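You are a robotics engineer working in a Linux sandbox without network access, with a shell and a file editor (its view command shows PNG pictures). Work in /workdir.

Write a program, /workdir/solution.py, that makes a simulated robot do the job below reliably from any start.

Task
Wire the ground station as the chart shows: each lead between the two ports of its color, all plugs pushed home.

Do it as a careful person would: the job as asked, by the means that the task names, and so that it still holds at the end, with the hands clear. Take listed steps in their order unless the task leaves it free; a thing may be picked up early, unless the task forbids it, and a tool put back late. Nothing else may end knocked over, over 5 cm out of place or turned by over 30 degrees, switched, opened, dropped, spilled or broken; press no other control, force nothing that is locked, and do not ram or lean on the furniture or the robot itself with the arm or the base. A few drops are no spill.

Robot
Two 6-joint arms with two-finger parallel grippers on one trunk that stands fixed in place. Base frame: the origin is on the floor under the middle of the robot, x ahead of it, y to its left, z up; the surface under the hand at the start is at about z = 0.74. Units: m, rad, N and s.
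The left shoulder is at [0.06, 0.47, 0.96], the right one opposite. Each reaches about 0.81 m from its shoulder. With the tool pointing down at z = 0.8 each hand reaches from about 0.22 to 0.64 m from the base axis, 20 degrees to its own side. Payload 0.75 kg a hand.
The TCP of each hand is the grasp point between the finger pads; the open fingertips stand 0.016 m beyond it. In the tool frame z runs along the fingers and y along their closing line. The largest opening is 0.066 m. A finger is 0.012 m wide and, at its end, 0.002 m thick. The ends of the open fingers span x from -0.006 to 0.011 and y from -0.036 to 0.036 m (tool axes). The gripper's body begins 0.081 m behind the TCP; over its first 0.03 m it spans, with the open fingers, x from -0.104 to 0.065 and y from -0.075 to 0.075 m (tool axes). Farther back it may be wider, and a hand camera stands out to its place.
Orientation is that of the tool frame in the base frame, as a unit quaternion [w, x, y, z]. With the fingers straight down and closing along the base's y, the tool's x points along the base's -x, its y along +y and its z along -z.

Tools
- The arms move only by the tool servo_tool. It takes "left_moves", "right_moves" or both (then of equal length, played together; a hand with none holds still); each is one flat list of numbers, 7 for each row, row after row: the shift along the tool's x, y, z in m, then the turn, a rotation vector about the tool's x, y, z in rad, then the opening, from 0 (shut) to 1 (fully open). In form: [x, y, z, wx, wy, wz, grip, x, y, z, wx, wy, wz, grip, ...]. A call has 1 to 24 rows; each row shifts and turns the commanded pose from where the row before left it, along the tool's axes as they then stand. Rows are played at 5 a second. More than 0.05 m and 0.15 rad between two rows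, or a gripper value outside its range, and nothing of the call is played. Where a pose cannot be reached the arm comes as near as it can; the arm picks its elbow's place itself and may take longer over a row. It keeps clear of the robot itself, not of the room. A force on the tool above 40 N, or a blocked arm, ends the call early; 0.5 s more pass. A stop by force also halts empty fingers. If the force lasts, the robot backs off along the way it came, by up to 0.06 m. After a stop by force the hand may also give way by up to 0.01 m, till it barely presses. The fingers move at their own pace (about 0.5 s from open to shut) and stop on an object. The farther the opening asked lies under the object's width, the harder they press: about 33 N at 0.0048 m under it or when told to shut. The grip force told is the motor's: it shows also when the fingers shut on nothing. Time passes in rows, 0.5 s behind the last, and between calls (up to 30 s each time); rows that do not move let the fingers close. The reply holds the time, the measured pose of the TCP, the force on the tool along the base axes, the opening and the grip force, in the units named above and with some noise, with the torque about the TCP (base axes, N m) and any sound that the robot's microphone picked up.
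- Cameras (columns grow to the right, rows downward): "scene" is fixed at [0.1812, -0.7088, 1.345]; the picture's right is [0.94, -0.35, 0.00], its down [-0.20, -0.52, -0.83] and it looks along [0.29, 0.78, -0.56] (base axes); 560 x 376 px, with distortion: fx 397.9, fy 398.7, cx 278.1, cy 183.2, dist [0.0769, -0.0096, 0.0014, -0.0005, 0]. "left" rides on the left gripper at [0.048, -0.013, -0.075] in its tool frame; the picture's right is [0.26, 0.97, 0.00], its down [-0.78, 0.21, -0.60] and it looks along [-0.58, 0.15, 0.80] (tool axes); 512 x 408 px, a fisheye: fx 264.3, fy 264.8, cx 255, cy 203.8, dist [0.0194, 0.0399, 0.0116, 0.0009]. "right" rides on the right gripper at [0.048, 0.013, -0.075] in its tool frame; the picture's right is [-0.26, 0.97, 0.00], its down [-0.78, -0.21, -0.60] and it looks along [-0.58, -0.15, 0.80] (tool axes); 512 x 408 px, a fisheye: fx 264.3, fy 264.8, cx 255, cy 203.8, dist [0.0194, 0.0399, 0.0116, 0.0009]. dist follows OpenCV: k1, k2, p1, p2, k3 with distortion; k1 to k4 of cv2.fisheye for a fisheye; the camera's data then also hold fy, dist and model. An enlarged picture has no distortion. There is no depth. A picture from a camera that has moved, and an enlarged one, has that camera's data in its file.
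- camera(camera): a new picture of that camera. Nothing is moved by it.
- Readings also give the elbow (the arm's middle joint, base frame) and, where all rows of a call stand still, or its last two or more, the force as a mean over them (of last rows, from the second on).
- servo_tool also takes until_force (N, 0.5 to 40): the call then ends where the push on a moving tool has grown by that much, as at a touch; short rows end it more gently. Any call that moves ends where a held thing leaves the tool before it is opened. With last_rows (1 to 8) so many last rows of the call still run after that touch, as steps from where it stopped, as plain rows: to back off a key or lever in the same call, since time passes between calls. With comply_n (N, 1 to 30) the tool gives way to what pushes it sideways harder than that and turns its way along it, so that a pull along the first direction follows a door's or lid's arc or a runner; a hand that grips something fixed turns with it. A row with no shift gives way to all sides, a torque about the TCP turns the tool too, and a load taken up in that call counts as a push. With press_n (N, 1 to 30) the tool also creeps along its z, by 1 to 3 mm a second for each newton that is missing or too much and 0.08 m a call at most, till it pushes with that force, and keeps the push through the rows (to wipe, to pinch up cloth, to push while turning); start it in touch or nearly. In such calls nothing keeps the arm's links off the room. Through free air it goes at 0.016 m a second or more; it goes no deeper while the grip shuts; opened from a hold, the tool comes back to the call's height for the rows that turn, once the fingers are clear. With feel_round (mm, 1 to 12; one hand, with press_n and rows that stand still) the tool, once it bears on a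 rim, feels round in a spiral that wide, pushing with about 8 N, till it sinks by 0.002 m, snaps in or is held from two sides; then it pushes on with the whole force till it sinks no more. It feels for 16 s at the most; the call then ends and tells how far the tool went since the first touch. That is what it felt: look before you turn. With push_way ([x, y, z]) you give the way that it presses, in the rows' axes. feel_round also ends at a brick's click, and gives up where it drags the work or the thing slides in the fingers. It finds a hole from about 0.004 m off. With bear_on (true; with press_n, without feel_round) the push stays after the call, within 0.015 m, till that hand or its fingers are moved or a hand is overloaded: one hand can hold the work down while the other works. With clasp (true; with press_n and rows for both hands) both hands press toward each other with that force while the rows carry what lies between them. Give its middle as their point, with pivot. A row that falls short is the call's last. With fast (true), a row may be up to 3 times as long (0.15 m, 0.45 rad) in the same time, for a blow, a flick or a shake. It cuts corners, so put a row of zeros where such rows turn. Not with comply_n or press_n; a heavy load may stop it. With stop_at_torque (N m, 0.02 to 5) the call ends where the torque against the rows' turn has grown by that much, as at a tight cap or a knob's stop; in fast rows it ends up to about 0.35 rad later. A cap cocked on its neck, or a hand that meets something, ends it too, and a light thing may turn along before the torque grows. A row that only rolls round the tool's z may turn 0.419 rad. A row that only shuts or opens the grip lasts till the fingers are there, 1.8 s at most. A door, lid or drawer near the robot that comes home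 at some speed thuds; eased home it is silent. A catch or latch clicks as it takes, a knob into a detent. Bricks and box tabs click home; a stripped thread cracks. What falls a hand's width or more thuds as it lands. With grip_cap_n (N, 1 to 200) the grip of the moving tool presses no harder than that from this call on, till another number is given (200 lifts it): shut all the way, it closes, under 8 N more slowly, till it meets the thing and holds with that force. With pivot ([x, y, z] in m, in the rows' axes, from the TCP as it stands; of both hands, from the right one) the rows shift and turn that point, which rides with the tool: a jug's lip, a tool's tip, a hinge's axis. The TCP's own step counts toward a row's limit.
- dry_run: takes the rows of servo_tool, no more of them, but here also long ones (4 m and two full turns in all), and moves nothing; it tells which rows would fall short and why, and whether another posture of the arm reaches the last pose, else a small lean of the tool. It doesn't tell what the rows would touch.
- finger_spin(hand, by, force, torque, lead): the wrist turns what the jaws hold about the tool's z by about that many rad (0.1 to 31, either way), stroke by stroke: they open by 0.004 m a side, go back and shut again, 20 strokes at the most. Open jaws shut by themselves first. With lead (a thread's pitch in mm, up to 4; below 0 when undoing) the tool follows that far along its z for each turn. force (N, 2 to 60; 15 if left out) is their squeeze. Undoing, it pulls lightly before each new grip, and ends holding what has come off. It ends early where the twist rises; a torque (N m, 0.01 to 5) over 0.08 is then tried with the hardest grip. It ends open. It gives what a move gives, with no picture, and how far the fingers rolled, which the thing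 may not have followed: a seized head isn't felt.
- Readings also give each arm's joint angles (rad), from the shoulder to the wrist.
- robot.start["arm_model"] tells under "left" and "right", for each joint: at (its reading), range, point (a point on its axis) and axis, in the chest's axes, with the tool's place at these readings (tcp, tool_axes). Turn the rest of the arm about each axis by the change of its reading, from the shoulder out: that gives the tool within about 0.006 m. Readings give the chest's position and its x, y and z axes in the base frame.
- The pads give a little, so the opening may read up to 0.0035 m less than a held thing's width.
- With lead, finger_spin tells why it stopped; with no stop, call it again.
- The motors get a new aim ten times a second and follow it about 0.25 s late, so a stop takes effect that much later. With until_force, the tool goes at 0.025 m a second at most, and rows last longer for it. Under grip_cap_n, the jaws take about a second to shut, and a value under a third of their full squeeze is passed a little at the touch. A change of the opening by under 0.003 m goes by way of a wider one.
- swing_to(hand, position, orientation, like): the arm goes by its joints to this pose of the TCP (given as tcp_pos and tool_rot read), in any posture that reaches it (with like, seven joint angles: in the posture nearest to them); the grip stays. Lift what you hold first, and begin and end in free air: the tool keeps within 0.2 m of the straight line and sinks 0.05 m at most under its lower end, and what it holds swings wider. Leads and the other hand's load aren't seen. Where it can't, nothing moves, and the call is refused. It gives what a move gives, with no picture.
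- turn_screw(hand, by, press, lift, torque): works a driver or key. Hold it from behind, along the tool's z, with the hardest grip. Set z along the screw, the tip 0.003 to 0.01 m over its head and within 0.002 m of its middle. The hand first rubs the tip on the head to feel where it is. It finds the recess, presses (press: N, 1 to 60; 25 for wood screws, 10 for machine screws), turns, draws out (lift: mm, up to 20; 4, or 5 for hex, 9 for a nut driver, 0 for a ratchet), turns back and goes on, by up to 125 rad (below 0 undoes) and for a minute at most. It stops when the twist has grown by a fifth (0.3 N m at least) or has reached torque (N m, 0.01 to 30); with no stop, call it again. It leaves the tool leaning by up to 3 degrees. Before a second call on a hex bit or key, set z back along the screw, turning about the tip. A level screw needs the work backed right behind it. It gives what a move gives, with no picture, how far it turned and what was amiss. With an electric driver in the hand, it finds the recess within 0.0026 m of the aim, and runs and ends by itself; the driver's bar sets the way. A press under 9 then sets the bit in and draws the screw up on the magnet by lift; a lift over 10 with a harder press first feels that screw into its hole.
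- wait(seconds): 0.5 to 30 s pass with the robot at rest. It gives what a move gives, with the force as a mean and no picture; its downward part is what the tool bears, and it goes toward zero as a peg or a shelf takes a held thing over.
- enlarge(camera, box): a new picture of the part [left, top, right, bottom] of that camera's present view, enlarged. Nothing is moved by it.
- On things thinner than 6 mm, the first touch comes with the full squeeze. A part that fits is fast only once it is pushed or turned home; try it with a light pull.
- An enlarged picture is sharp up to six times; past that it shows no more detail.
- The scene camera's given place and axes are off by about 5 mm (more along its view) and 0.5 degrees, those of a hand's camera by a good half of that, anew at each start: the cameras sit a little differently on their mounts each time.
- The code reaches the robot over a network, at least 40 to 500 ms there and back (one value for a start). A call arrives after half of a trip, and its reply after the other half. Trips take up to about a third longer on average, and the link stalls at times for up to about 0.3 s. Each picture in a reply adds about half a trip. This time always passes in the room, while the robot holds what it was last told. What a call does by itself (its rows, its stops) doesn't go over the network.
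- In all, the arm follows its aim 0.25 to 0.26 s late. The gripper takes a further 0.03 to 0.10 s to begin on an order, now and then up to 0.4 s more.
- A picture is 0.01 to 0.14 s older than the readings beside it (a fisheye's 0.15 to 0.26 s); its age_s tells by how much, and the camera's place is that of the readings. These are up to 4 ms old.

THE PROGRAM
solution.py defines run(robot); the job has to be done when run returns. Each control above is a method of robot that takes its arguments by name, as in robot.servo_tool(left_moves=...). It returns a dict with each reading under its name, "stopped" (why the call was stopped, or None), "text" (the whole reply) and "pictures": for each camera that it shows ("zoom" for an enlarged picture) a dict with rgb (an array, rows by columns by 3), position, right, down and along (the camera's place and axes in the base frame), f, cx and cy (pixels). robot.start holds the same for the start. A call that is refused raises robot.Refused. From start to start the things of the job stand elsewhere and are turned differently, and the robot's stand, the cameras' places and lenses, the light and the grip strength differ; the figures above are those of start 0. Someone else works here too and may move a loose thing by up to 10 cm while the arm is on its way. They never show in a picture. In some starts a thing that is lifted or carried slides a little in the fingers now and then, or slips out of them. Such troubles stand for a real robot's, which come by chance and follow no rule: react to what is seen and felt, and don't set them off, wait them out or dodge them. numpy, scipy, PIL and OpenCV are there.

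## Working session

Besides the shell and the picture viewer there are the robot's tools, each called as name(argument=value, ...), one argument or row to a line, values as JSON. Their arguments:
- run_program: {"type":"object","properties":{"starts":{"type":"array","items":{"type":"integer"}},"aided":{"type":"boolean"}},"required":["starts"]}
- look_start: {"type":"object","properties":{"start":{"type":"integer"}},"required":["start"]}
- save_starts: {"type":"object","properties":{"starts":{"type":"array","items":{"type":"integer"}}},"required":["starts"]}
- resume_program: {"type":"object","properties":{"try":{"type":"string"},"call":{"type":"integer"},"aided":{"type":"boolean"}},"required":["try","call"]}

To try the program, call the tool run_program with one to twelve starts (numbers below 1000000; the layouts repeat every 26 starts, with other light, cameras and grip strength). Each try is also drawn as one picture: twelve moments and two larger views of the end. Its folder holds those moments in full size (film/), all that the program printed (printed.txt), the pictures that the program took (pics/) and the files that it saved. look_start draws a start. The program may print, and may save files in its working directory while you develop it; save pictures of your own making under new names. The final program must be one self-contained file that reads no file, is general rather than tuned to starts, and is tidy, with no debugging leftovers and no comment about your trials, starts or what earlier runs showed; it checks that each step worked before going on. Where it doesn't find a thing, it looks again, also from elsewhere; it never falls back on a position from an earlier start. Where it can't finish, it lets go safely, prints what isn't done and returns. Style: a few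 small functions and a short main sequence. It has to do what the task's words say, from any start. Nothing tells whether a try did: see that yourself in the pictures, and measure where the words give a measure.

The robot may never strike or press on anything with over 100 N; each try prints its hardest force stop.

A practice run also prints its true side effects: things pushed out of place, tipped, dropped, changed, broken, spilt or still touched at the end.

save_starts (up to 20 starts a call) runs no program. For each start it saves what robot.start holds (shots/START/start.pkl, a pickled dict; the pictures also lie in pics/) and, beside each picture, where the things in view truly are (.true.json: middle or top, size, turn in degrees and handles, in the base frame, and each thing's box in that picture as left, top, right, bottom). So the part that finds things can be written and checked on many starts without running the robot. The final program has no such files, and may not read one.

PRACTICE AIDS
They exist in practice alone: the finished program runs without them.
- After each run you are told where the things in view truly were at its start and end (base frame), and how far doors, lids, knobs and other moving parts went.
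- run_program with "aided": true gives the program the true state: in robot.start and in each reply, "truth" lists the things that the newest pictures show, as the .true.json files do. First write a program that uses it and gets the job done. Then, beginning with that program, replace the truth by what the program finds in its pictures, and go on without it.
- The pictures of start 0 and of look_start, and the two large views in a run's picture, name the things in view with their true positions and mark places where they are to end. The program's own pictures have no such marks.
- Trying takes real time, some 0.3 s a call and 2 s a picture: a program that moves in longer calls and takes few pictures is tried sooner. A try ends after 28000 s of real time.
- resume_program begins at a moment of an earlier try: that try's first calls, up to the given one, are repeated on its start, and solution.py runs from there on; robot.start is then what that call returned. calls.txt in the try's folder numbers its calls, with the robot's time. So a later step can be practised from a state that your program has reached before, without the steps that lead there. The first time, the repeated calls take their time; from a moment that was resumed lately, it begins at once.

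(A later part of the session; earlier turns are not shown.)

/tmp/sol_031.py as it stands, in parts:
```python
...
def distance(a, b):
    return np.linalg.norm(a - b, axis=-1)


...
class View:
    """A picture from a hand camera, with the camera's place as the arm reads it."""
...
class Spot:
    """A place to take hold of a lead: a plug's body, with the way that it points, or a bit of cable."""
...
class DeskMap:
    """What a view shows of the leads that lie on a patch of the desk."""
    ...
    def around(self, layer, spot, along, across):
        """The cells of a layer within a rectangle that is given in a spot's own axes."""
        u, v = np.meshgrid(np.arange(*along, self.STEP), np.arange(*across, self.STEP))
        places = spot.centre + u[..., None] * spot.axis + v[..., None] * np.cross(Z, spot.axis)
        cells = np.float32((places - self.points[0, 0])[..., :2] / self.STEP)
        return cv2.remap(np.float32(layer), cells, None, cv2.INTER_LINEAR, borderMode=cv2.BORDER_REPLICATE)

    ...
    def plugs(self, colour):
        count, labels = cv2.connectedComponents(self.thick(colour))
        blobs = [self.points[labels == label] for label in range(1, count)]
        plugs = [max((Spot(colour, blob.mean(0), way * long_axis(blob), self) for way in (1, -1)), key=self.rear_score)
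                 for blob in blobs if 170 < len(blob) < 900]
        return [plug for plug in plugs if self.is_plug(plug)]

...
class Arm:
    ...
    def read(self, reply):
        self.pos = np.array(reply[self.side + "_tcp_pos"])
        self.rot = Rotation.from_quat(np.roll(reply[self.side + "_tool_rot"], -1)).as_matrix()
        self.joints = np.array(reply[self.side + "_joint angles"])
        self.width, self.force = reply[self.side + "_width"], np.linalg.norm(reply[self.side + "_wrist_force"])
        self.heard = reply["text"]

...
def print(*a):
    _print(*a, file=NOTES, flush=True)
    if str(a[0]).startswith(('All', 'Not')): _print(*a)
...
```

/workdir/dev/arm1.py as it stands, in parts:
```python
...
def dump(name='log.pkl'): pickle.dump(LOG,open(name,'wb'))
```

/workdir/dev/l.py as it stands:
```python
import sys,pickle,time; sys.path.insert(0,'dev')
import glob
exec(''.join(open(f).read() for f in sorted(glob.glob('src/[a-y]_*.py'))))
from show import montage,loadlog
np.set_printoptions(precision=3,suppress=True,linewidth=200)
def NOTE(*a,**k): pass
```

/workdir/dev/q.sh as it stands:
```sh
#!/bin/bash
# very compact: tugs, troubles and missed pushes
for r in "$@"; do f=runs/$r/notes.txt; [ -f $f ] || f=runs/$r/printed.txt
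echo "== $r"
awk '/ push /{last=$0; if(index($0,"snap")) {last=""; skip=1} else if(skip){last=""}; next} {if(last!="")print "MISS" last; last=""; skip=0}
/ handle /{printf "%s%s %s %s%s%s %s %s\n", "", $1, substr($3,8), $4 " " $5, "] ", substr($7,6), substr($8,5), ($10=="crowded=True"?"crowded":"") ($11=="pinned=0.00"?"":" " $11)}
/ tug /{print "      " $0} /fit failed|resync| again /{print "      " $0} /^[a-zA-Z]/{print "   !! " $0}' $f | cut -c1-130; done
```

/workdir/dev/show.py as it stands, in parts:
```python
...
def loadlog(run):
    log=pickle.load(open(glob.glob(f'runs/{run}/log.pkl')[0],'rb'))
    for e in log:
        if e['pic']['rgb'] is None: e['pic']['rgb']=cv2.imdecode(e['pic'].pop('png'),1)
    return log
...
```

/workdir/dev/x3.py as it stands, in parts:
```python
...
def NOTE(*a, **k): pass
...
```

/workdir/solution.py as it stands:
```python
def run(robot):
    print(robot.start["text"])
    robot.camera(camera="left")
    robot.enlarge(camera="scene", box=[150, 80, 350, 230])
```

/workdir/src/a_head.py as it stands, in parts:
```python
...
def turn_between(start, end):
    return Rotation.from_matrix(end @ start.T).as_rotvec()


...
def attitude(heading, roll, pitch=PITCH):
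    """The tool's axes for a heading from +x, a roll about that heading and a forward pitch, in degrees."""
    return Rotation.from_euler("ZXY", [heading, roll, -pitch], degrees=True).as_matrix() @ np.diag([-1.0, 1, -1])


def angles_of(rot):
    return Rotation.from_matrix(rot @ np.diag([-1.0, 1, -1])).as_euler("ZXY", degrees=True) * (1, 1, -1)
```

resume_program(
  try="031_start59",
  call=583,
  aided=true,
)

```text
start 59: the program ran to its end; ended at 587 s after 2 calls; force stops 0; side effects: gs yellow lead a is still touched; gs red lead is still touched; gs blue lead is still touched; picture: runs/033_start59/film.png
truly, at the start (base frame, m): red lead middle [0.454, 0.037, 0.743]; red plug middle [0.491, 0.275, 0.746], turned -175.0 degrees; red plug middle [0.394, -0.201, 0.746], turned 173.0 degrees; blue lead middle [0.378, 0.114, 0.743]; blue plug middle [0.345, 0.359, 0.746], turned -173.0 degrees; blue plug middle [0.419, -0.131, 0.746], turned -172.0 degrees; yellow lead middle [0.456, -0.026, 0.744]; yellow plug middle [0.415, 0.22, 0.746], turned -170.0 degrees; yellow plug middle [0.487, -0.274, 0.746], turned -171.0 degrees; green lead middle [0.273, 0.095, 0.743]; green plug middle [0.272, 0.345, 0.746], turned -180.0 degrees; green plug middle [0.274, -0.155, 0.746], turned -180.0 degrees; wiring chart middle [0.713, 0.037, 0.923], turned -95.0 degrees
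truly, at the end (base frame, m): red lead middle [0.392, 0.204, 0.77]; red plug middle [0.516, 0.27, 0.78], turned 88.0 degrees; red plug middle [0.517, 0.116, 0.78], turned -92.0 degrees; blue lead middle [0.386, -0.03, 0.756]; blue plug middle [0.307, 0.2, 0.775], turned -148.0 degrees; blue plug middle [0.517, -0.21, 0.78], turned -91.0 degrees; yellow lead middle [0.467, 0.046, 0.758]; yellow plug middle [0.326, 0.183, 0.774], turned -162.0 degrees; green lead middle [0.273, 0.095, 0.743]; green plug middle [0.272, 0.345, 0.746], turned -180.0 degrees; green plug middle [0.274, -0.155, 0.746], turned -180.0 degrees; blue stick end middle [0.395, 0.415, 0.759], turned -90.0 degrees; peg block middle [0.42, 0.415, 0.747], turned -90.0 degrees; blue stick end middle [0.445, 0.415, 0.759], turned -90.0 degrees; stick gimbal middle [0.38, 0.485, 0.762], turned -90.0 degrees; stick gimbal middle [0.465, 0.485, 0.762], turned -90.0 degrees
time: 586.6
left_tcp_pos: [0.3268, 0.174, 0.7887]
left_tool_rot: [-0.147, 0.804, -0.525, -0.237]
left_wrist_force: [-1.9, 1.5, -0.6]
left_ft_torque: [-0.02, 0.0, 0.01]
left_width: 0.0118
left_finger_force: 33.1
left_joint angles: [0.901, 0.792, 0.0, 1.386, -0.124, 1.517, 2.923]
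left_elbow: [0.2189, 0.2702, 1.1279]
right_tcp_pos: [0.2888, -0.2999, 0.9699]
right_tool_rot: [-0.001, -0.002, 1.0, 0.003]
right_wrist_force: [-0.3, 1.2, -0.9]
right_ft_torque: [0.0, -0.04, 0.0]
right_width: 0.0658
right_finger_force: 0.2
right_joint angles: [0.637, -0.194, 0.0, 2.091, 0.005, 1.243, 0.632]
right_elbow: [0.0611, -0.4689, 1.266]
left joints allow a turn about the tool's z of: [5.934, 0.0]
chest position: [-0.0001, 0.0, 0.9601]
chest axes: [[1.0, 0.0, 0.0], [0.0, 1.0, 0.0], [0.0, 0.0, 1.0]]
```

```bash
cd /workdir && cp /tmp/sol_031.py solution.py; cat > dev/a4.py <<'E'
# for each plug pick: other leads within the fingers' zone in the last close view, and the outcome
exec(open('dev/l.py').read())
import re,os
from multiprocessing import Pool
def work(run):
    out=[]; log=loadlog(run); lines=open(f'runs/{run}/notes.txt').read().split('\n')
    for i,l in enumerate(lines):
        w=l.split()
        if len(w)>1 and w[1]=='shut':
            call=int(w[0]); before=[e for e in log if e['call']<call][-1]
            if before['tag']!='pick_up' or not before.get('fit'): continue
            hov=[e for e in log if e['call']<call and e['tag']=='hover'][-1]
            colour=before['guess'][0]; spot=Spot(colour,*before['fit'])
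            res=[]
            for e in (before,hov):
                v=View(e['pic'],e['balance'],e['shift']); d=DeskMap(v,spot.centre,(0.05,0.05))
                s=spot
                if e is hov:
                    s=min(DeskMap(v,spot.centre,(0.14,0.14)).plugs(colour),key=lambda p:distance(p.centre,spot.centre),default=spot)
                res.append([int(d.around(d.others[colour],s,(-0.014,0.014),(-hw,hw)).sum()) for hw in (0.008,0.012,0.018)])
            nxt=[]
            for x in lines[i+1:]:
                if ' plugs ' in x or ' seated ' in x: break
                if x[:1].isalpha(): nxt.append(x[:50])
            h=[x for x in lines[:i] if ' handle ' in x][-1]
            out.append((run,call,colour,res,h.split('near=')[1],w[-1],nxt[:1]))
    return out
if __name__=='__main__':
    R=[]
    with Pool(2) as p:
        for o in p.imap(work,sys.argv[1:]): R+=o
    pickle.dump(R,open('v/a4.pkl','wb'))
    print(len(R))
    for r in sorted(R,key=lambda r:-r[3][1][1]):
        if r[3][1][2]>15 or r[6]: print(*r)
E
time python3 dev/a4.py $(cd runs; ls -d 025_* 026_* 027_* 028_* 029_* 031_*)
```

```text
multiprocessing.pool.RemoteTraceback: 
"""
Traceback (most recent call last):
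  File "/workdir/dev/a4.py", line 26, in work
    out.append((run,call,colour,res,h.split('near=')[1],w[-1],nxt[:1]))
                                    ~~~~~~~~~~~~~~~~^^^
IndexError: list index out of range
"""

The above exception was the direct cause of the following exception:

Traceback (most recent call last):
  File "/workdir/dev/a4.py", line 31, in <module>
    for o in p.imap(work,sys.argv[1:]): R+=o
             ~~~~~~^^^^^^^^^^^^^^^^^^^
IndexError: list index out of range

real	0m2.053s
user	0m2.994s
sys	0m0.443s
```

```bash
cd /workdir && sed -i "s/h.split('near=')\[1\]/(h+'near=?').split('near=')[1]/" dev/a4.py; time python3 dev/a4.py $(cd runs; ls -d 025_* 026_* 027_* 028_* 029_* 031_*)
```

```text
606
027_start108 591 blue [[6, 116, 270], [22, 182, 346]] green,red w=11.10 ['the port POWER B did not show in front of the plug']
028_start137 2362 red [[112, 124, 124], [17, 124, 158]] yellow w=11.20 ['the left arm did not get through: stopped in row 8']
031_start59 416 red [[48, 144, 213], [11, 123, 220]] blue,yellow w=10.90 []
028_start137 584 red [[40, 113, 113], [25, 116, 116]] yellow w=11.20 ['the red plug sits badly in the fingers']
031_start188 507 red [[61, 141, 182], [50, 112, 167]] blue,yellow w=11.20 ['the red plug sits badly in the fingers']
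025_start7 388 red [[6, 91, 91], [7, 109, 113]] ? w=11.00 ['the red plug is not in the fingers']
028_start137 484 red [[3, 81, 88], [5, 108, 118]] yellow w=11.20 ['the red plug is not in the fingers']
026_start75 903 green [[1, 45, 118], [22, 103, 130]] yellow w=10.90 []
026_start64 981 green [[19, 92, 141], [26, 101, 168]] yellow,red w=10.90 []
028_start142 1023 yellow [[0, 87, 114], [1, 101, 125]] red w=11.20 []
025_start49 1730 yellow [[41, 100, 126], [23, 98, 150]] ? w=11.00 ['the yellow plug sits badly in the fingers']
028_start144 922 yellow [[2, 85, 113], [3, 98, 100]] red w=10.90 ['the port RECEIVER AV did not show in front of the ']
029_start137 313 red [[4, 90, 155], [0, 97, 137]] yellow,blue w=12.40 []
031_start33 372 red [[120, 184, 223], [30, 97, 152]] blue w=12.90 []
029_start178 170 blue [[10, 92, 100], [5, 94, 106]] red w=10.90 []
026_start38 267 red [[11, 65, 68], [7, 93, 99]] yellow w=10.80 ['the red plug sits badly in the fingers']
029_start179 862 green [[0, 45, 113], [27, 92, 113]] yellow w=11.00 []
031_start178 401 blue [[6, 73, 101], [4, 90, 126]] red w=10.90 []
031_start205 365 blue [[0, 12, 54], [33, 90, 153]]  w=11.00 []
026_start76 649 blue [[0, 70, 86], [5, 86, 97]] red w=10.90 []
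028_start142 708 blue [[15, 76, 107], [8, 86, 126]] yellow,red w=11.50 []
031_start196 712 red [[28, 88, 88], [24, 84, 84]] blue w=11.90 []
029_start156 945 blue [[0, 45, 64], [0, 83, 113]] green w=11.00 []
027_start112 527 blue [[22, 55, 74], [34, 82, 137]] red w=11.00 []
029_start178 1411 yellow [[43, 81, 137], [8, 82, 162]] green,blue w=10.90 []
028_start124 637 blue [[96, 140, 149], [31, 80, 137]] red w=11.10 []
031_start188 878 blue [[0, 50, 114], [0, 80, 134]] red w=11.10 []
027_start117 597 red [[16, 97, 101], [0, 78, 82]] blue w=10.90 []
031_start59 579 yellow [[0, 25, 80], [1, 77, 195]] red w=11.80 ['the yellow plug is not in the fingers']
029_start179 355 blue [[10, 31, 65], [29, 76, 138]]  w=11.00 []
028_start125 680 blue [[0, 44, 61], [14, 72, 125]] red w=10.90 []
028_start152 510 blue [[35, 70, 99], [30, 72, 127]] green w=10.90 []
028_start137 2075 blue [[61, 99, 120], [24, 71, 139]] red w=11.20 []
029_start162 800 yellow [[20, 55, 55], [4, 70, 80]] green w=11.00 []
026_start100 523 blue [[15, 43, 59], [27, 69, 116]] green w=10.90 []
031_start182 1070 blue [[0, 51, 136], [12, 69, 177]] red,green w=10.80 []
029_start178 394 blue [[2, 26, 82], [32, 67, 121]] green w=10.90 []
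026_start38 546 blue [[0, 62, 117], [0, 66, 98]] yellow w=11.00 ['the blue plug sits badly in the fingers']
026_start38 1105 blue [[0, 3, 11], [48, 66, 85]] red w=10.80 []
026_start71 671 blue [[94, 135, 148], [21, 66, 122]] green w=10.90 []
028_start142 1482 yellow [[94, 128, 180], [35, 64, 102]]  w=11.20 []
026_start49 364 blue [[3, 20, 44], [23, 63, 109]]  w=11.00 []
027_start118 661 red [[11, 74, 74], [17, 62, 62]]  w=10.90 []
029_start162 286 red [[3, 55, 60], [2, 62, 68]] blue w=11.00 []
028_start118 669 red [[9, 73, 73], [22, 61, 61]]  w=10.90 []
031_start33 448 yellow [[0, 6, 95], [0, 61, 113]] blue w=11.20 ['the yellow plug is not in the fingers']
029_start163 1943 blue [[27, 70, 92], [10, 60, 110]] yellow w=10.90 []
026_start75 524 red [[0, 55, 86], [1, 59, 73]] blue w=10.90 []
025_start74 439 yellow [[15, 66, 108], [7, 58, 122]] ? w=11.10 []
027_start106 602 blue [[94, 125, 174], [22, 57, 107]] red w=11.10 []
031_start189 372 red [[0, 41, 120], [0, 56, 108]] blue,yellow w=11.60 ['the red plug sits badly in the fingers']
026_start49 893 green [[3, 28, 74], [17, 55, 102]] yellow w=11.00 []
026_start75 364 blue [[17, 32, 61], [23, 53, 92]]  w=10.90 []
031_start178 526 blue [[5, 35, 91], [12, 50, 109]] green w=10.90 []
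029_start174 201 red [[0, 37, 71], [0, 46, 137]] yellow w=11.00 []
027_start107 588 blue [[97, 143, 178], [7, 45, 173]] green,red w=11.00 []
028_start121 181 red [[0, 16, 66], [0, 45, 103]] blue w=10.90 []
026_start63 827 blue [[100, 143, 194], [18, 44, 89]] red w=10.90 []
031_start182 472 yellow [[58, 98, 98], [6, 44, 112]] red w=10.80 []
029_start189 774 yellow [[104, 158, 236], [21, 43, 80]]  w=10.90 []
025_start50 658 blue [[24, 68, 68], [10, 42, 42]] ? w=11.20 []
028_start119 521 blue [[10, 55, 117], [3, 42, 108]] red w=10.80 []
031_start163 615 red [[60, 107, 145], [4, 42, 95]] blue w=11.00 []
027_start104 465 yellow [[0, 44, 112], [0, 37, 122]] red w=11.00 []
029_start156 544 yellow [[2, 33, 86], [1, 37, 103]] red w=11.20 []
029_start168 580 yellow [[0, 13, 75], [0, 37, 114]]  w=10.90 []
029_start189 311 red [[12, 64, 195], [1, 35, 161]] yellow,blue w=10.90 []
031_start188 570 red [[0, 72, 126], [0, 35, 100]] blue w=11.10 []
028_start144 413 blue [[10, 28, 55], [9, 32, 68]] red w=10.90 []
025_start49 617 yellow [[0, 30, 80], [1, 31, 82]] ? w=11.00 []
025_start74 1033 green [[17, 66, 107], [1, 31, 71]] ? w=11.10 []
027_start104 852 blue [[0, 15, 81], [0, 31, 120]] green,red w=11.00 []
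028_start130 551 yellow [[1, 33, 90], [1, 31, 93]] red w=11.10 []
029_start137 1850 blue [[9, 33, 117], [2, 31, 122]] red w=11.20 []
026_start44 201 red [[0, 36, 82], [0, 30, 124]] yellow w=10.80 []
029_start162 641 blue [[0, 34, 128], [0, 30, 193]] green,yellow w=11.00 []
029_start163 362 red [[13, 63, 191], [0, 29, 160]] yellow,blue w=11.20 []
031_start194 418 blue [[0, 25, 114], [0, 29, 104]] yellow w=11.00 ['the blue plug sits badly in the fingers']
031_start205 914 green [[0, 0, 44], [1, 28, 97]] yellow w=11.00 []
027_start108 791 blue [[11, 30, 57], [3, 27, 58]] yellow,red w=11.10 []
027_start110 434 yellow [[17, 54, 106], [1, 26, 77]] red w=11.00 []
027_start111 634 blue [[6, 36, 87], [1, 26, 83]] red w=10.90 []
025_start38 598 yellow [[0, 4, 7], [0, 22, 55]] ? w=10.80 ['the yellow plug did not snap into RECORDER IN']
027_start105 555 blue [[4, 24, 63], [4, 22, 60]] red w=11.20 []
029_start162 231 yellow [[0, 0, 29], [3, 22, 77]] red w=11.40 ['the yellow plug sits badly in the fingers']
028_start136 379 yellow [[19, 55, 108], [0, 21, 72]] red w=11.00 []
031_start188 222 yellow [[0, 13, 66], [1, 20, 84]] red w=11.10 []
029_start168 260 red [[0, 9, 51], [1, 19, 76]] yellow w=10.90 []
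031_start189 1106 blue [[4, 24, 59], [2, 19, 67]] yellow w=11.20 []
025_start38 1128 yellow [[0, 10, 88], [0, 18, 119]] ? w=11.00 []
031_start182 913 red [[6, 6, 6], [0, 18, 29]]  w=11.00 []
025_start7 1289 blue [[11, 32, 75], [3, 16, 59]] ? w=10.90 []
026_start64 259 red [[0, 13, 57], [0, 16, 72]] yellow w=11.50 []
027_start107 430 red [[5, 24, 79], [0, 16, 80]] blue w=11.00 []
031_start194 563 blue [[26, 31, 31], [6, 16, 16]] yellow w=11.00 []
025_start38 262 red [[0, 3, 77], [0, 12, 105]] ? w=10.80 ['the red plug sits badly in the fingers']
025_start48 1097 green [[1, 15, 49], [2, 12, 52]] ? w=10.90 []
028_start121 767 yellow [[4, 24, 68], [0, 11, 41]]  w=10.90 []
029_start137 2101 green [[0, 0, 12], [0, 8, 35]] blue w=11.20 []
026_start36 257 red [[0, 0, 96], [0, 7, 132]] yellow w=11.20 []
028_start136 461 red [[0, 7, 38], [0, 7, 43]] yellow w=11.20 []
031_start196 1284 blue [[9, 15, 21], [2, 7, 16]] green w=11.20 []
031_start59 1537 blue [[0, 0, 0], [1, 6, 16]]  w=10.90 []
026_start63 656 red [[0, 0, 14], [0, 5, 35]] blue w=10.90 []
027_start111 874 red [[0, 0, 10], [0, 2, 66]] yellow w=10.90 []
028_start137 730 blue [[0, 9, 50], [0, 2, 38]] red w=11.20 []
025_start18 729 yellow [[20, 44, 85], [0, 1, 57]] ? w=10.80 []
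025_start38 1795 green [[0, 1, 20], [0, 1, 21]] ? w=10.80 []
028_start137 1637 red [[0, 7, 62], [0, 1, 37]] green w=11.20 ['the left arm did not get through: stopped in row 1']
025_start10 414 red [[6, 13, 30], [0, 0, 17]] ? w=10.90 []
025_start10 972 red [[0, 0, 0], [0, 0, 0]] ? w=10.90 ['the red plug sits badly in the fingers']
025_start38 798 yellow [[0, 0, 0], [0, 0, 4]] ? w=11.00 ['the yellow plug did not snap into RECORDER IN']
025_start49 123 yellow [[0, 0, 0], [0, 0, 0]] ? w=11.00 ['the yellow plug sits badly in the fingers']
025_start49 891 blue [[0, 2, 66], [0, 0, 87]] ? w=11.20 []
026_start44 1088 green [[0, 0, 3], [0, 0, 26]] yellow w=11.10 []
026_start49 523 red [[0, 0, 51], [0, 0, 84]] blue w=11.00 []
026_start64 811 yellow [[0, 0, 28], [0, 0, 16]]  w=10.90 []
026_start71 588 green [[0, 0, 67], [0, 0, 23]]  w=10.90 []
027_start110 675 red [[0, 0, 0], [0, 0, 0]]  w=11.00 ['the red plug sits badly in the fingers']
027_start118 416 yellow [[0, 0, 78], [0, 0, 61]]  w=10.90 []
027_start118 1113 blue [[0, 0, 0], [0, 0, 0]]  w=10.50 ['the port MONITOR DC did not show in front of the p']
028_start118 424 yellow [[0, 0, 83], [0, 0, 67]]  w=10.90 []
028_start121 364 red [[0, 0, 0], [0, 0, 63]] blue w=10.90 []
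028_start136 695 blue [[0, 0, 11], [0, 0, 31]] yellow w=10.90 []
028_start142 408 blue [[0, 2, 76], [0, 0, 65]] yellow w=10.80 ['the blue plug sits badly in the fingers']
028_start144 262 blue [[0, 0, 0], [0, 0, 0]]  w=10.90 ['the port POWER B did not show in front of the plug']
028_start144 489 red [[0, 0, 0], [0, 0, 0]]  w=10.90 ['the port RECEIVER DC did not show in front of the ']
028_start144 580 yellow [[0, 0, 0], [0, 0, 0]]  w=10.90 ['the port RECEIVER AV did not show in front of the ']
028_start144 674 yellow [[0, 0, 0], [0, 0, 0]]  w=10.90 ['the port RECEIVER AV did not show in front of the ']
028_start144 765 red [[0, 0, 0], [0, 0, 0]]  w=10.90 ['the port RECEIVER DC did not show in front of the ']
028_start144 1011 yellow [[0, 0, 0], [0, 0, 0]]  w=10.90 ['the port RECEIVER AV did not show in front of the ']
028_start144 1169 yellow [[0, 0, 0], [0, 0, 0]]  w=10.90 ['the port RECEIVER AV did not show in front of the ']
028_start144 1263 yellow [[0, 0, 0], [0, 0, 0]]  w=10.90 ['the port RECEIVER AV did not show in front of the ']
028_start144 1484 red [[0, 0, 0], [0, 0, 0]]  w=10.90 ['the port RECEIVER DC did not show in front of the ']
028_start144 1580 red [[0, 0, 0], [0, 0, 0]]  w=10.90 ['the port RECEIVER DC did not show in front of the ']
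028_start144 1747 red [[0, 0, 0], [0, 0, 0]]  w=10.90 ['the port RECEIVER DC did not show in front of the ']
028_start144 1843 red [[0, 0, 0], [0, 0, 0]]  w=10.90 ['the port RECEIVER DC did not show in front of the ']
028_start144 2038 yellow [[0, 0, 0], [0, 0, 0]]  w=10.90 ['the yellow plug sits badly in the fingers']
028_start144 2106 yellow [[0, 0, 0], [0, 0, 0]]  w=10.90 ['the port RECEIVER AV did not show in front of the ']
029_start137 1596 yellow [[0, 0, 0], [0, 0, 0]]  w=11.20 ['the left arm did not get through: out of reach']
029_start144 446 red [[0, 0, 17], [0, 0, 23]]  w=10.90 []
029_start168 1004 green [[0, 1, 94], [0, 0, 91]] yellow w=10.90 []
029_start179 517 red [[0, 0, 47], [0, 0, 84]] blue w=11.00 []
029_start181 278 blue [[0, 0, 0], [0, 0, 0]]  w=10.80 ['the blue plug sits badly in the fingers']
029_start181 678 blue [[0, 0, 2], [0, 0, 71]]  w=10.80 []
031_start163 396 red [[0, 0, 78], [0, 0, 100]] blue w=10.90 []
031_start196 471 yellow [[0, 0, 57], [0, 0, 48]]  w=11.20 []
031_start205 581 red [[0, 0, 17], [0, 0, 41]]  w=11.00 []
031_start214 814 blue [[0, 0, 11], [0, 0, 42]]  w=10.90 []
real	0m56.045s
user	1m43.616s
sys	0m4.587s
```

```bash
cd /workdir && cat > solution.py <<'E'
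def show(r):
    print(r["time"], r["left_tcp_pos"], r["left_wrist_force"], r["left_width"], r.get("heard"), r["stopped"])
def run(robot):
    for _ in range(4):
        show(robot.wait(seconds=1.0))
    robot.enlarge(camera="left", box=[180, 120, 330, 270])
    # straight down in the base frame, in small rows
    import numpy as np
    from scipy.spatial.transform import Rotation
    rot = Rotation.from_quat(np.roll(robot.start["left_tool_rot"], -1)).as_matrix()
    d = rot.T @ np.array([0, 0, -0.005])
    for _ in range(4):
        show(robot.servo_tool(left_moves=[*map(float, d), 0, 0, 0, 0]))
    show(robot.servo_tool(left_moves=[0, 0, 0, 0, 0, 0, 0.4]))
E
```

```text
(no output)
```

resume_program(
  try="031_start59",
  call=583,
  aided=true,
)

```text
start 59: the program ran to its end; ended at 598 s after 10 calls; force stops 0; side effects: none; picture: runs/034_start59/film.png
truly, at the start (base frame, m): red lead middle [0.454, 0.037, 0.743]; red plug middle [0.491, 0.275, 0.746], turned -175.0 degrees; red plug middle [0.394, -0.201, 0.746], turned 173.0 degrees; blue lead middle [0.378, 0.114, 0.743]; blue plug middle [0.345, 0.359, 0.746], turned -173.0 degrees; blue plug middle [0.419, -0.131, 0.746], turned -172.0 degrees; yellow lead middle [0.456, -0.026, 0.744]; yellow plug middle [0.415, 0.22, 0.746], turned -170.0 degrees; yellow plug middle [0.487, -0.274, 0.746], turned -171.0 degrees; green lead middle [0.273, 0.095, 0.743]; green plug middle [0.272, 0.345, 0.746], turned -180.0 degrees; green plug middle [0.274, -0.155, 0.746], turned -180.0 degrees; wiring chart middle [0.713, 0.037, 0.923], turned -95.0 degrees
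truly, at the end (base frame, m): red lead middle [0.391, 0.206, 0.761]; red plug middle [0.516, 0.27, 0.78], turned 89.0 degrees; red plug middle [0.517, 0.116, 0.78], turned -91.0 degrees; blue lead middle [0.386, -0.032, 0.75]; blue plug middle [0.303, 0.2, 0.746], turned -151.0 degrees; blue plug middle [0.517, -0.21, 0.78], turned -91.0 degrees; yellow lead middle [0.472, 0.05, 0.753]; yellow plug middle [0.325, 0.187, 0.746], turned -138.0 degrees; green lead middle [0.273, 0.095, 0.743]; green plug middle [0.272, 0.345, 0.746], turned -180.0 degrees; green plug middle [0.274, -0.155, 0.746], turned -180.0 degrees; blue stick end middle [0.395, 0.415, 0.759], turned -90.0 degrees; peg block middle [0.42, 0.415, 0.747], turned -90.0 degrees; blue stick end middle [0.445, 0.415, 0.759], turned -90.0 degrees; stick gimbal middle [0.38, 0.485, 0.762], turned -90.0 degrees; stick gimbal middle [0.465, 0.485, 0.762], turned -90.0 degrees
588.2 [0.3267, 0.1738, 0.7888] [0.2, 0.8, -1.5] 0.0129 None None
589.8 [0.3266, 0.1739, 0.7891] [0.1, 1.5, 0.3] 0.0129 None None
591.4 [0.3267, 0.1738, 0.7892] [-1.1, 1.3, -0.1] 0.0129 None None
593.0 [0.3268, 0.1738, 0.789] [-1.8, 0.2, 0.1] 0.0129 None None
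594.1 [0.3276, 0.1723, 0.7884] [-0.7, 2.0, 1.8] 0.0129 None None
595.0 [0.3277, 0.1723, 0.7832] [-1.7, 1.8, 1.7] 0.0129 None None
595.8 [0.3271, 0.1731, 0.7776] [-2.0, 3.4, 1.1] 0.0129 None None
596.6 [0.3275, 0.1728, 0.7732] [-1.0, 3.4, 0.8] 0.0129 None None
597.6 [0.3274, 0.1729, 0.7719] [-1.9, 3.0, 0.5] 0.0269 None None
```

```bash
cd /workdir && cat > dev/mkres.sh <<'E'
#!/bin/bash
# resume build: src without hook + given tail
cd /workdir; (cat src/[a-y]_*.py; echo; echo "def NOTE(*a,**k): pass"; cat $1) > solution.py
E
chmod +x dev/mkres.sh; cat > /tmp/t.py <<'E'
def show(r):
    print(r["time"], r["left_tcp_pos"], r["left_wrist_force"], r["left_width"], r["left_joint angles"][-1], r.get("heard"), r["stopped"])
def run(robot):
    pos = np.array(robot.start["left_tcp_pos"]); rot = Rotation.from_quat(np.roll(robot.start["left_tool_rot"], -1)).as_matrix()
    print(angles_of(rot))
    goal = attitude(angles_of(rot)[0], 0)
    w = rot.T @ turn_between(rot, goal); d = rot.T @ np.array([0, 0, -0.022])
    print(w, d)
    show(robot.servo_tool(left_moves=[*map(float, d / 3), *map(float, w / 3), 0] * 3))
    for _ in range(6):
        show(robot.servo_tool(left_moves=[*map(float, -d / 3), 0, 0, -0.03, 0] * 3 + [*map(float, d / 3), 0, 0, 0.03, 0] * 3))
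    show(robot.servo_tool(left_moves=[0, 0, 0, 0, 0, 0, 0.4]))
E
dev/mkres.sh /tmp/t.py
```

```text
(no output)
```

resume_program(
  try="031_start59",
  call=583,
  aided=true,
)

```text
start 59: the program ran to its end; ended at 600 s after 8 calls; force stops 0; side effects: gs blue lead is still touched; picture: runs/035_start59/film.png
truly, at the start (base frame, m): red lead middle [0.454, 0.037, 0.743]; red plug middle [0.491, 0.275, 0.746], turned -175.0 degrees; red plug middle [0.394, -0.201, 0.746], turned 173.0 degrees; blue lead middle [0.378, 0.114, 0.743]; blue plug middle [0.345, 0.359, 0.746], turned -173.0 degrees; blue plug middle [0.419, -0.131, 0.746], turned -172.0 degrees; yellow lead middle [0.456, -0.026, 0.744]; yellow plug middle [0.415, 0.22, 0.746], turned -170.0 degrees; yellow plug middle [0.487, -0.274, 0.746], turned -171.0 degrees; green lead middle [0.273, 0.095, 0.743]; green plug middle [0.272, 0.345, 0.746], turned -180.0 degrees; green plug middle [0.274, -0.155, 0.746], turned -180.0 degrees; wiring chart middle [0.713, 0.037, 0.923], turned -95.0 degrees
truly, at the end (base frame, m): red lead middle [0.391, 0.205, 0.762]; red plug middle [0.516, 0.27, 0.78], turned 89.0 degrees; red plug middle [0.517, 0.116, 0.78], turned -91.0 degrees; blue lead middle [0.388, -0.032, 0.752]; blue plug middle [0.301, 0.195, 0.75], turned -156.0 degrees; blue plug middle [0.517, -0.21, 0.78], turned -91.0 degrees; yellow lead middle [0.469, 0.05, 0.753]; yellow plug middle [0.32, 0.191, 0.746], turned -137.0 degrees; green lead middle [0.273, 0.095, 0.743]; green plug middle [0.272, 0.345, 0.746], turned -180.0 degrees; green plug middle [0.274, -0.155, 0.746], turned -180.0 degrees; blue stick end middle [0.395, 0.415, 0.759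], turned -90.0 degrees; peg block middle [0.42, 0.415, 0.747], turned -90.0 degrees; blue stick end middle [0.445, 0.415, 0.759], turned -90.0 degrees; stick gimbal middle [0.38, 0.485, 0.762], turned -90.0 degrees; stick gimbal middle [0.465, 0.485, 0.762], turned -90.0 degrees
[113.91970178   0.71485549  32.3835675 ]
[ 0.01067372  0.04160056 -0.00646214] [ 0.01178194 -0.00027448  0.01857715]
587.8 [0.3302, 0.1688, 0.7721] [0.8, 0.1, 0.6] 0.0123 2.929 None None
589.6 [0.3293, 0.1704, 0.7724] [-0.7, -0.4, 0.1] 0.0129 2.939 None None
591.4 [0.3279, 0.1721, 0.7709] [-2.4, 1.5, 1.4] 0.0104 2.937 None None
593.2 [0.3288, 0.1712, 0.7717] [-0.8, 0.5, 1.5] 0.0104 2.936 None None
595.0 [0.3275, 0.1729, 0.7706] [-2.2, 2.4, 1.8] 0.0104 2.937 None None
596.8 [0.3283, 0.172, 0.771] [-1.5, 1.7, 0.2] 0.0104 2.934 None None
598.6 [0.3283, 0.1723, 0.7706] [-1.6, 2.2, 0.9] 0.0104 2.939 None None
599.7 [0.3285, 0.1719, 0.7704] [-1.5, 1.3, 0.8] 0.0266 2.93 None None
```

```bash
cd /workdir && cp /tmp/sol_031.py solution.py; python3 - <<'E'
import glob,re,collections
P=collections.defaultdict(list);T=[]
for f in sorted(glob.glob('runs/02[5-9]_*/notes.txt')+glob.glob('runs/031_*/notes.txt')):
    L=open(f).read().split('\n'); tug=False
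    for i,l in enumerate(L):
        w=l.split()
        if len(w)<2: continue
        if w[1]=='handle': tug=False
        if w[1]=='tug': tug=True
        if w[1]=='shut':
            v=float(w[-1][2:])
            if tug: T.append((v,f[5:-10],w[0],L[i+1][:60]))
            else: P[f[5:-10]].append(v)
print(sorted(collections.Counter(v for l in P.values() for v in l).items()))
import numpy as np
print(sorted(collections.Counter(float(np.median(l)) for l in P.values()).items()))
print(sorted(collections.Counter(t[0] for t in T).items()))
for t in sorted(T)[::-1][:14]: print(t)
E
dev/q.sh 031_start178 | tail -52; python3 dev/z6.py 031_start178 031_start196
```

```text
[(10.5, 1), (10.7, 14), (10.8, 66), (10.9, 262), (11.0, 128), (11.1, 49), (11.2, 73), (11.3, 2), (11.4, 1), (11.5, 3), (11.6, 2), (11.8, 2), (11.9, 1), (12.4, 1), (12.9, 1)]
[(10.7, 1), (10.8, 6), (10.9, 35), (11.0, 16), (11.1, 7), (11.2, 7)]
[(0.0, 10), (1.0, 3), (1.2, 1), (1.3, 1), (1.4, 1), (1.6, 4), (1.7, 2), (1.8, 5), (1.9, 9), (2.0, 31), (2.1, 10), (2.2, 57), (2.3, 28), (2.4, 31), (2.5, 21), (2.6, 26), (2.7, 15), (2.8, 21), (2.9, 12), (3.0, 3), (3.1, 10), (3.2, 5)]
(3.2, '031_start214', '306', ' 308 dragged w=3.20 room=26.00')
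(3.2, '028_start142', '560', ' 562 dragged w=3.20 room=16.00')
(3.2, '028_start142', '1391', '1393 dragged w=2.90 room=26.00')
(3.2, '027_start107', '742', ' 744 dragged w=2.90 room=26.00')
(3.2, '026_start64', '197', ' 199 dragged w=3.00 room=26.00')
(3.1, '031_start33', '254', ' 256 dragged w=2.90 room=26.00')
(3.1, '031_start188', '652', ' 654 dragged w=3.10 room=26.00')
(3.1, '031_start178', '2273', '2275 dragged w=2.70 room=26.00')
(3.1, '029_start170', '278', ' 280 dragged w=2.90 room=26.00')
(3.1, '029_start137', '389', ' 391 dragged w=3.10 room=26.00')
(3.1, '029_start137', '253', ' 255 dragged w=2.80 room=26.00')
(3.1, '028_start137', '976', ' 978 dragged w=3.10 room=26.00')
(3.1, '028_start137', '2153', '2155 dragged w=3.10 room=26.00')
(3.1, '028_start137', '1532', '1534 dragged w=2.80 room=26.00')
820 green at=[0.363 -0.068] MONITORAV right 
844 red at=[0.483 0.214] RECEIVERDC None 
       844 tug arm=left at=[0.458 0.174 0.746] angles=[56.4 0.0 30.0] end=[0.390 0.160 0.746] room=26.00
926 red at=[0.429 0.204] RECEIVERDC left 
1000 red at=[0.383 -0.113] POWERA left crowded
      1000 tug arm=right at=[0.386 0.006 0.746] angles=[85.4 0.0 30.0] end=[0.420 0.080 0.746] room=26.00
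1082 red at=[0.415 -0.062] POWERA left 
1171 green at=[0.393 -0.038] MONITORAV None 
      1171 tug arm=left at=[0.388 0.009 0.746] angles=[-94.8 0.0 30.0] end=[0.300 -0.000 0.747] room=26.00
   !! from close by, the green cable did not lie to hand
1247 green at=[0.393 -0.038] MONITORAV None 
      1247 tug arm=left at=[0.387 0.010 0.746] angles=[-95.9 0.0 30.0] end=[0.300 -0.000 0.747] room=26.00
   !! from close by, the green cable did not lie to hand
1323 green at=[0.393 -0.038] MONITORAV None 
      1323 tug arm=left at=[0.388 0.009 0.746] angles=[-96.1 0.0 30.0] end=[0.300 -0.000 0.747] room=26.00
   !! from close by, the green cable did not lie to hand
1396 green at=[0.394 -0.038] MONITORAV None 
      1396 tug arm=left at=[0.316 0.136 0.746] angles=[106.9 0.0 30.0] end=[0.300 0.200 0.747] room=26.00
   !! the fingers missed the green lead
1483 green at=[0.398 -0.039] MONITORAV None 
      1483 tug arm=left at=[0.392 0.008 0.746] angles=[-96.8 0.0 30.0] end=[0.300 -0.000 0.747] room=26.00
   !! the green lead did not lie to hand where it had been seen
1559 green at=[0.398 -0.039] MONITORAV None 
      1559 tug arm=left at=[0.392 0.030 0.746] angles=[-85.4 0.0 30.0] end=[0.270 -0.000 0.747] room=26.00
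   !! from close by, the green cable did not lie to hand
1629 green at=[0.369 0.406] RECORDEROUT left 
1709 green at=[0.399 -0.039] MONITORAV None 
      1709 tug arm=right at=[0.354 -0.030 0.746] angles=[-17.0 0.0 30.0] end=[0.300 -0.040 0.747] room=26.00
   !! the fingers missed the green lead
1798 green at=[0.399 -0.039] MONITORAV None 
      1798 tug arm=right at=[0.333 -0.026 0.746] angles=[-13.6 0.0 30.0] end=[0.300 0.040 0.747] room=26.00
1888 green at=[0.400 -0.038] MONITORAV None 
      1888 tug arm=right at=[0.354 -0.027 0.746] angles=[-14.8 0.0 30.0] end=[0.300 -0.040 0.747] room=26.00
   !! the fingers missed the green lead
1975 green at=[0.400 -0.038] MONITORAV None 
      1975 tug arm=right at=[0.334 -0.029 0.746] angles=[-42.5 0.0 30.0] end=[0.300 -0.120 0.747] room=26.00
      2024   fit failed q=0.50
      2027   fit failed q=0.50
      2030   fit failed q=0.50
2071 green at=[0.448 -0.120] RECORDEROUT right crowded
      2071 tug arm=right at=[0.360 -0.105 0.746] angles=[-11.1 0.0 30.0] end=[0.300 -0.160 0.746] room=26.00
      2125   fit failed q=0.50
      2128   fit failed q=0.50
      2131   fit failed q=0.50
2172 green at=[0.388 -0.181] RECORDEROUT right 
2250 green at=[0.380 -0.069] MONITORAV None 
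      2250 tug arm=right at=[0.306 -0.036 0.746] angles=[123.1 0.0 30.0] end=[0.300 0.040 0.747] room=26.00
2346 green at=[0.380 -0.062] MONITORAV None 
      2346 tug arm=right at=[0.317 0.006 0.746] angles=[110.8 0.0 30.0] end=[0.270 0.040 0.747] room=26.00
2442 green at=[0.380 -0.058] MONITORAV None 
      2442 tug arm=right at=[0.297 0.018 0.746] angles=[101.6 0.0 30.0] end=[0.270 0.080 0.747] room=26.00
   !! Not pushed home: MONITOR AV
031_start178 1483 TUG  green [0.392 0.008] left 16/0/0 18/0/0 17/0/0 16/0/0
031_start196 988 TUG  blue [0.373 0.007] left 24/19/0 24/22/0 24/22/0 24/21/0
031_start196 1080 TUG  blue [0.375 0.014] left 23/23/0 23/23/0 22/22/0 23/21/0
031_start196 1172 TUG  blue [0.374 0.008] left 24/17/0 25/24/0 25/23/0 24/21/0
```

```bash
cd /workdir && python3 dev/w1.py 031_start178 640 2500 3 600; cp v/g.png v/g1.png; dev/q.sh 031_start196 | tail -16;  python3 dev/w1.py 031_start196 700 1400 3 600
```

```text
      1044   fit failed q=0.50
      1047   fit failed q=0.50
1080 blue at=[0.392 -0.200] MONITORDC right crowded
      1080 tug arm=left at=[0.375 0.014 0.746] angles=[-108.8 0.0 30.0] end=[0.420 0.080 0.746] room=26.00
   !! the blue lead did not lie to hand where it had been seen
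      1133   fit failed q=0.50
      1136   fit failed q=0.50
      1139   fit failed q=0.50
1172 blue at=[0.392 -0.201] MONITORDC right crowded
      1172 tug arm=left at=[0.374 0.008 0.746] angles=[-96.0 0.0 30.0] end=[0.390 0.080 0.746] room=26.00
   !! the blue lead did not lie to hand where it had been seen
      1225   fit failed q=0.50
      1228   fit failed q=0.50
      1231   fit failed q=0.50
1264 blue at=[0.392 -0.201] MONITORDC right 
   !! All eight plugs are home.
```

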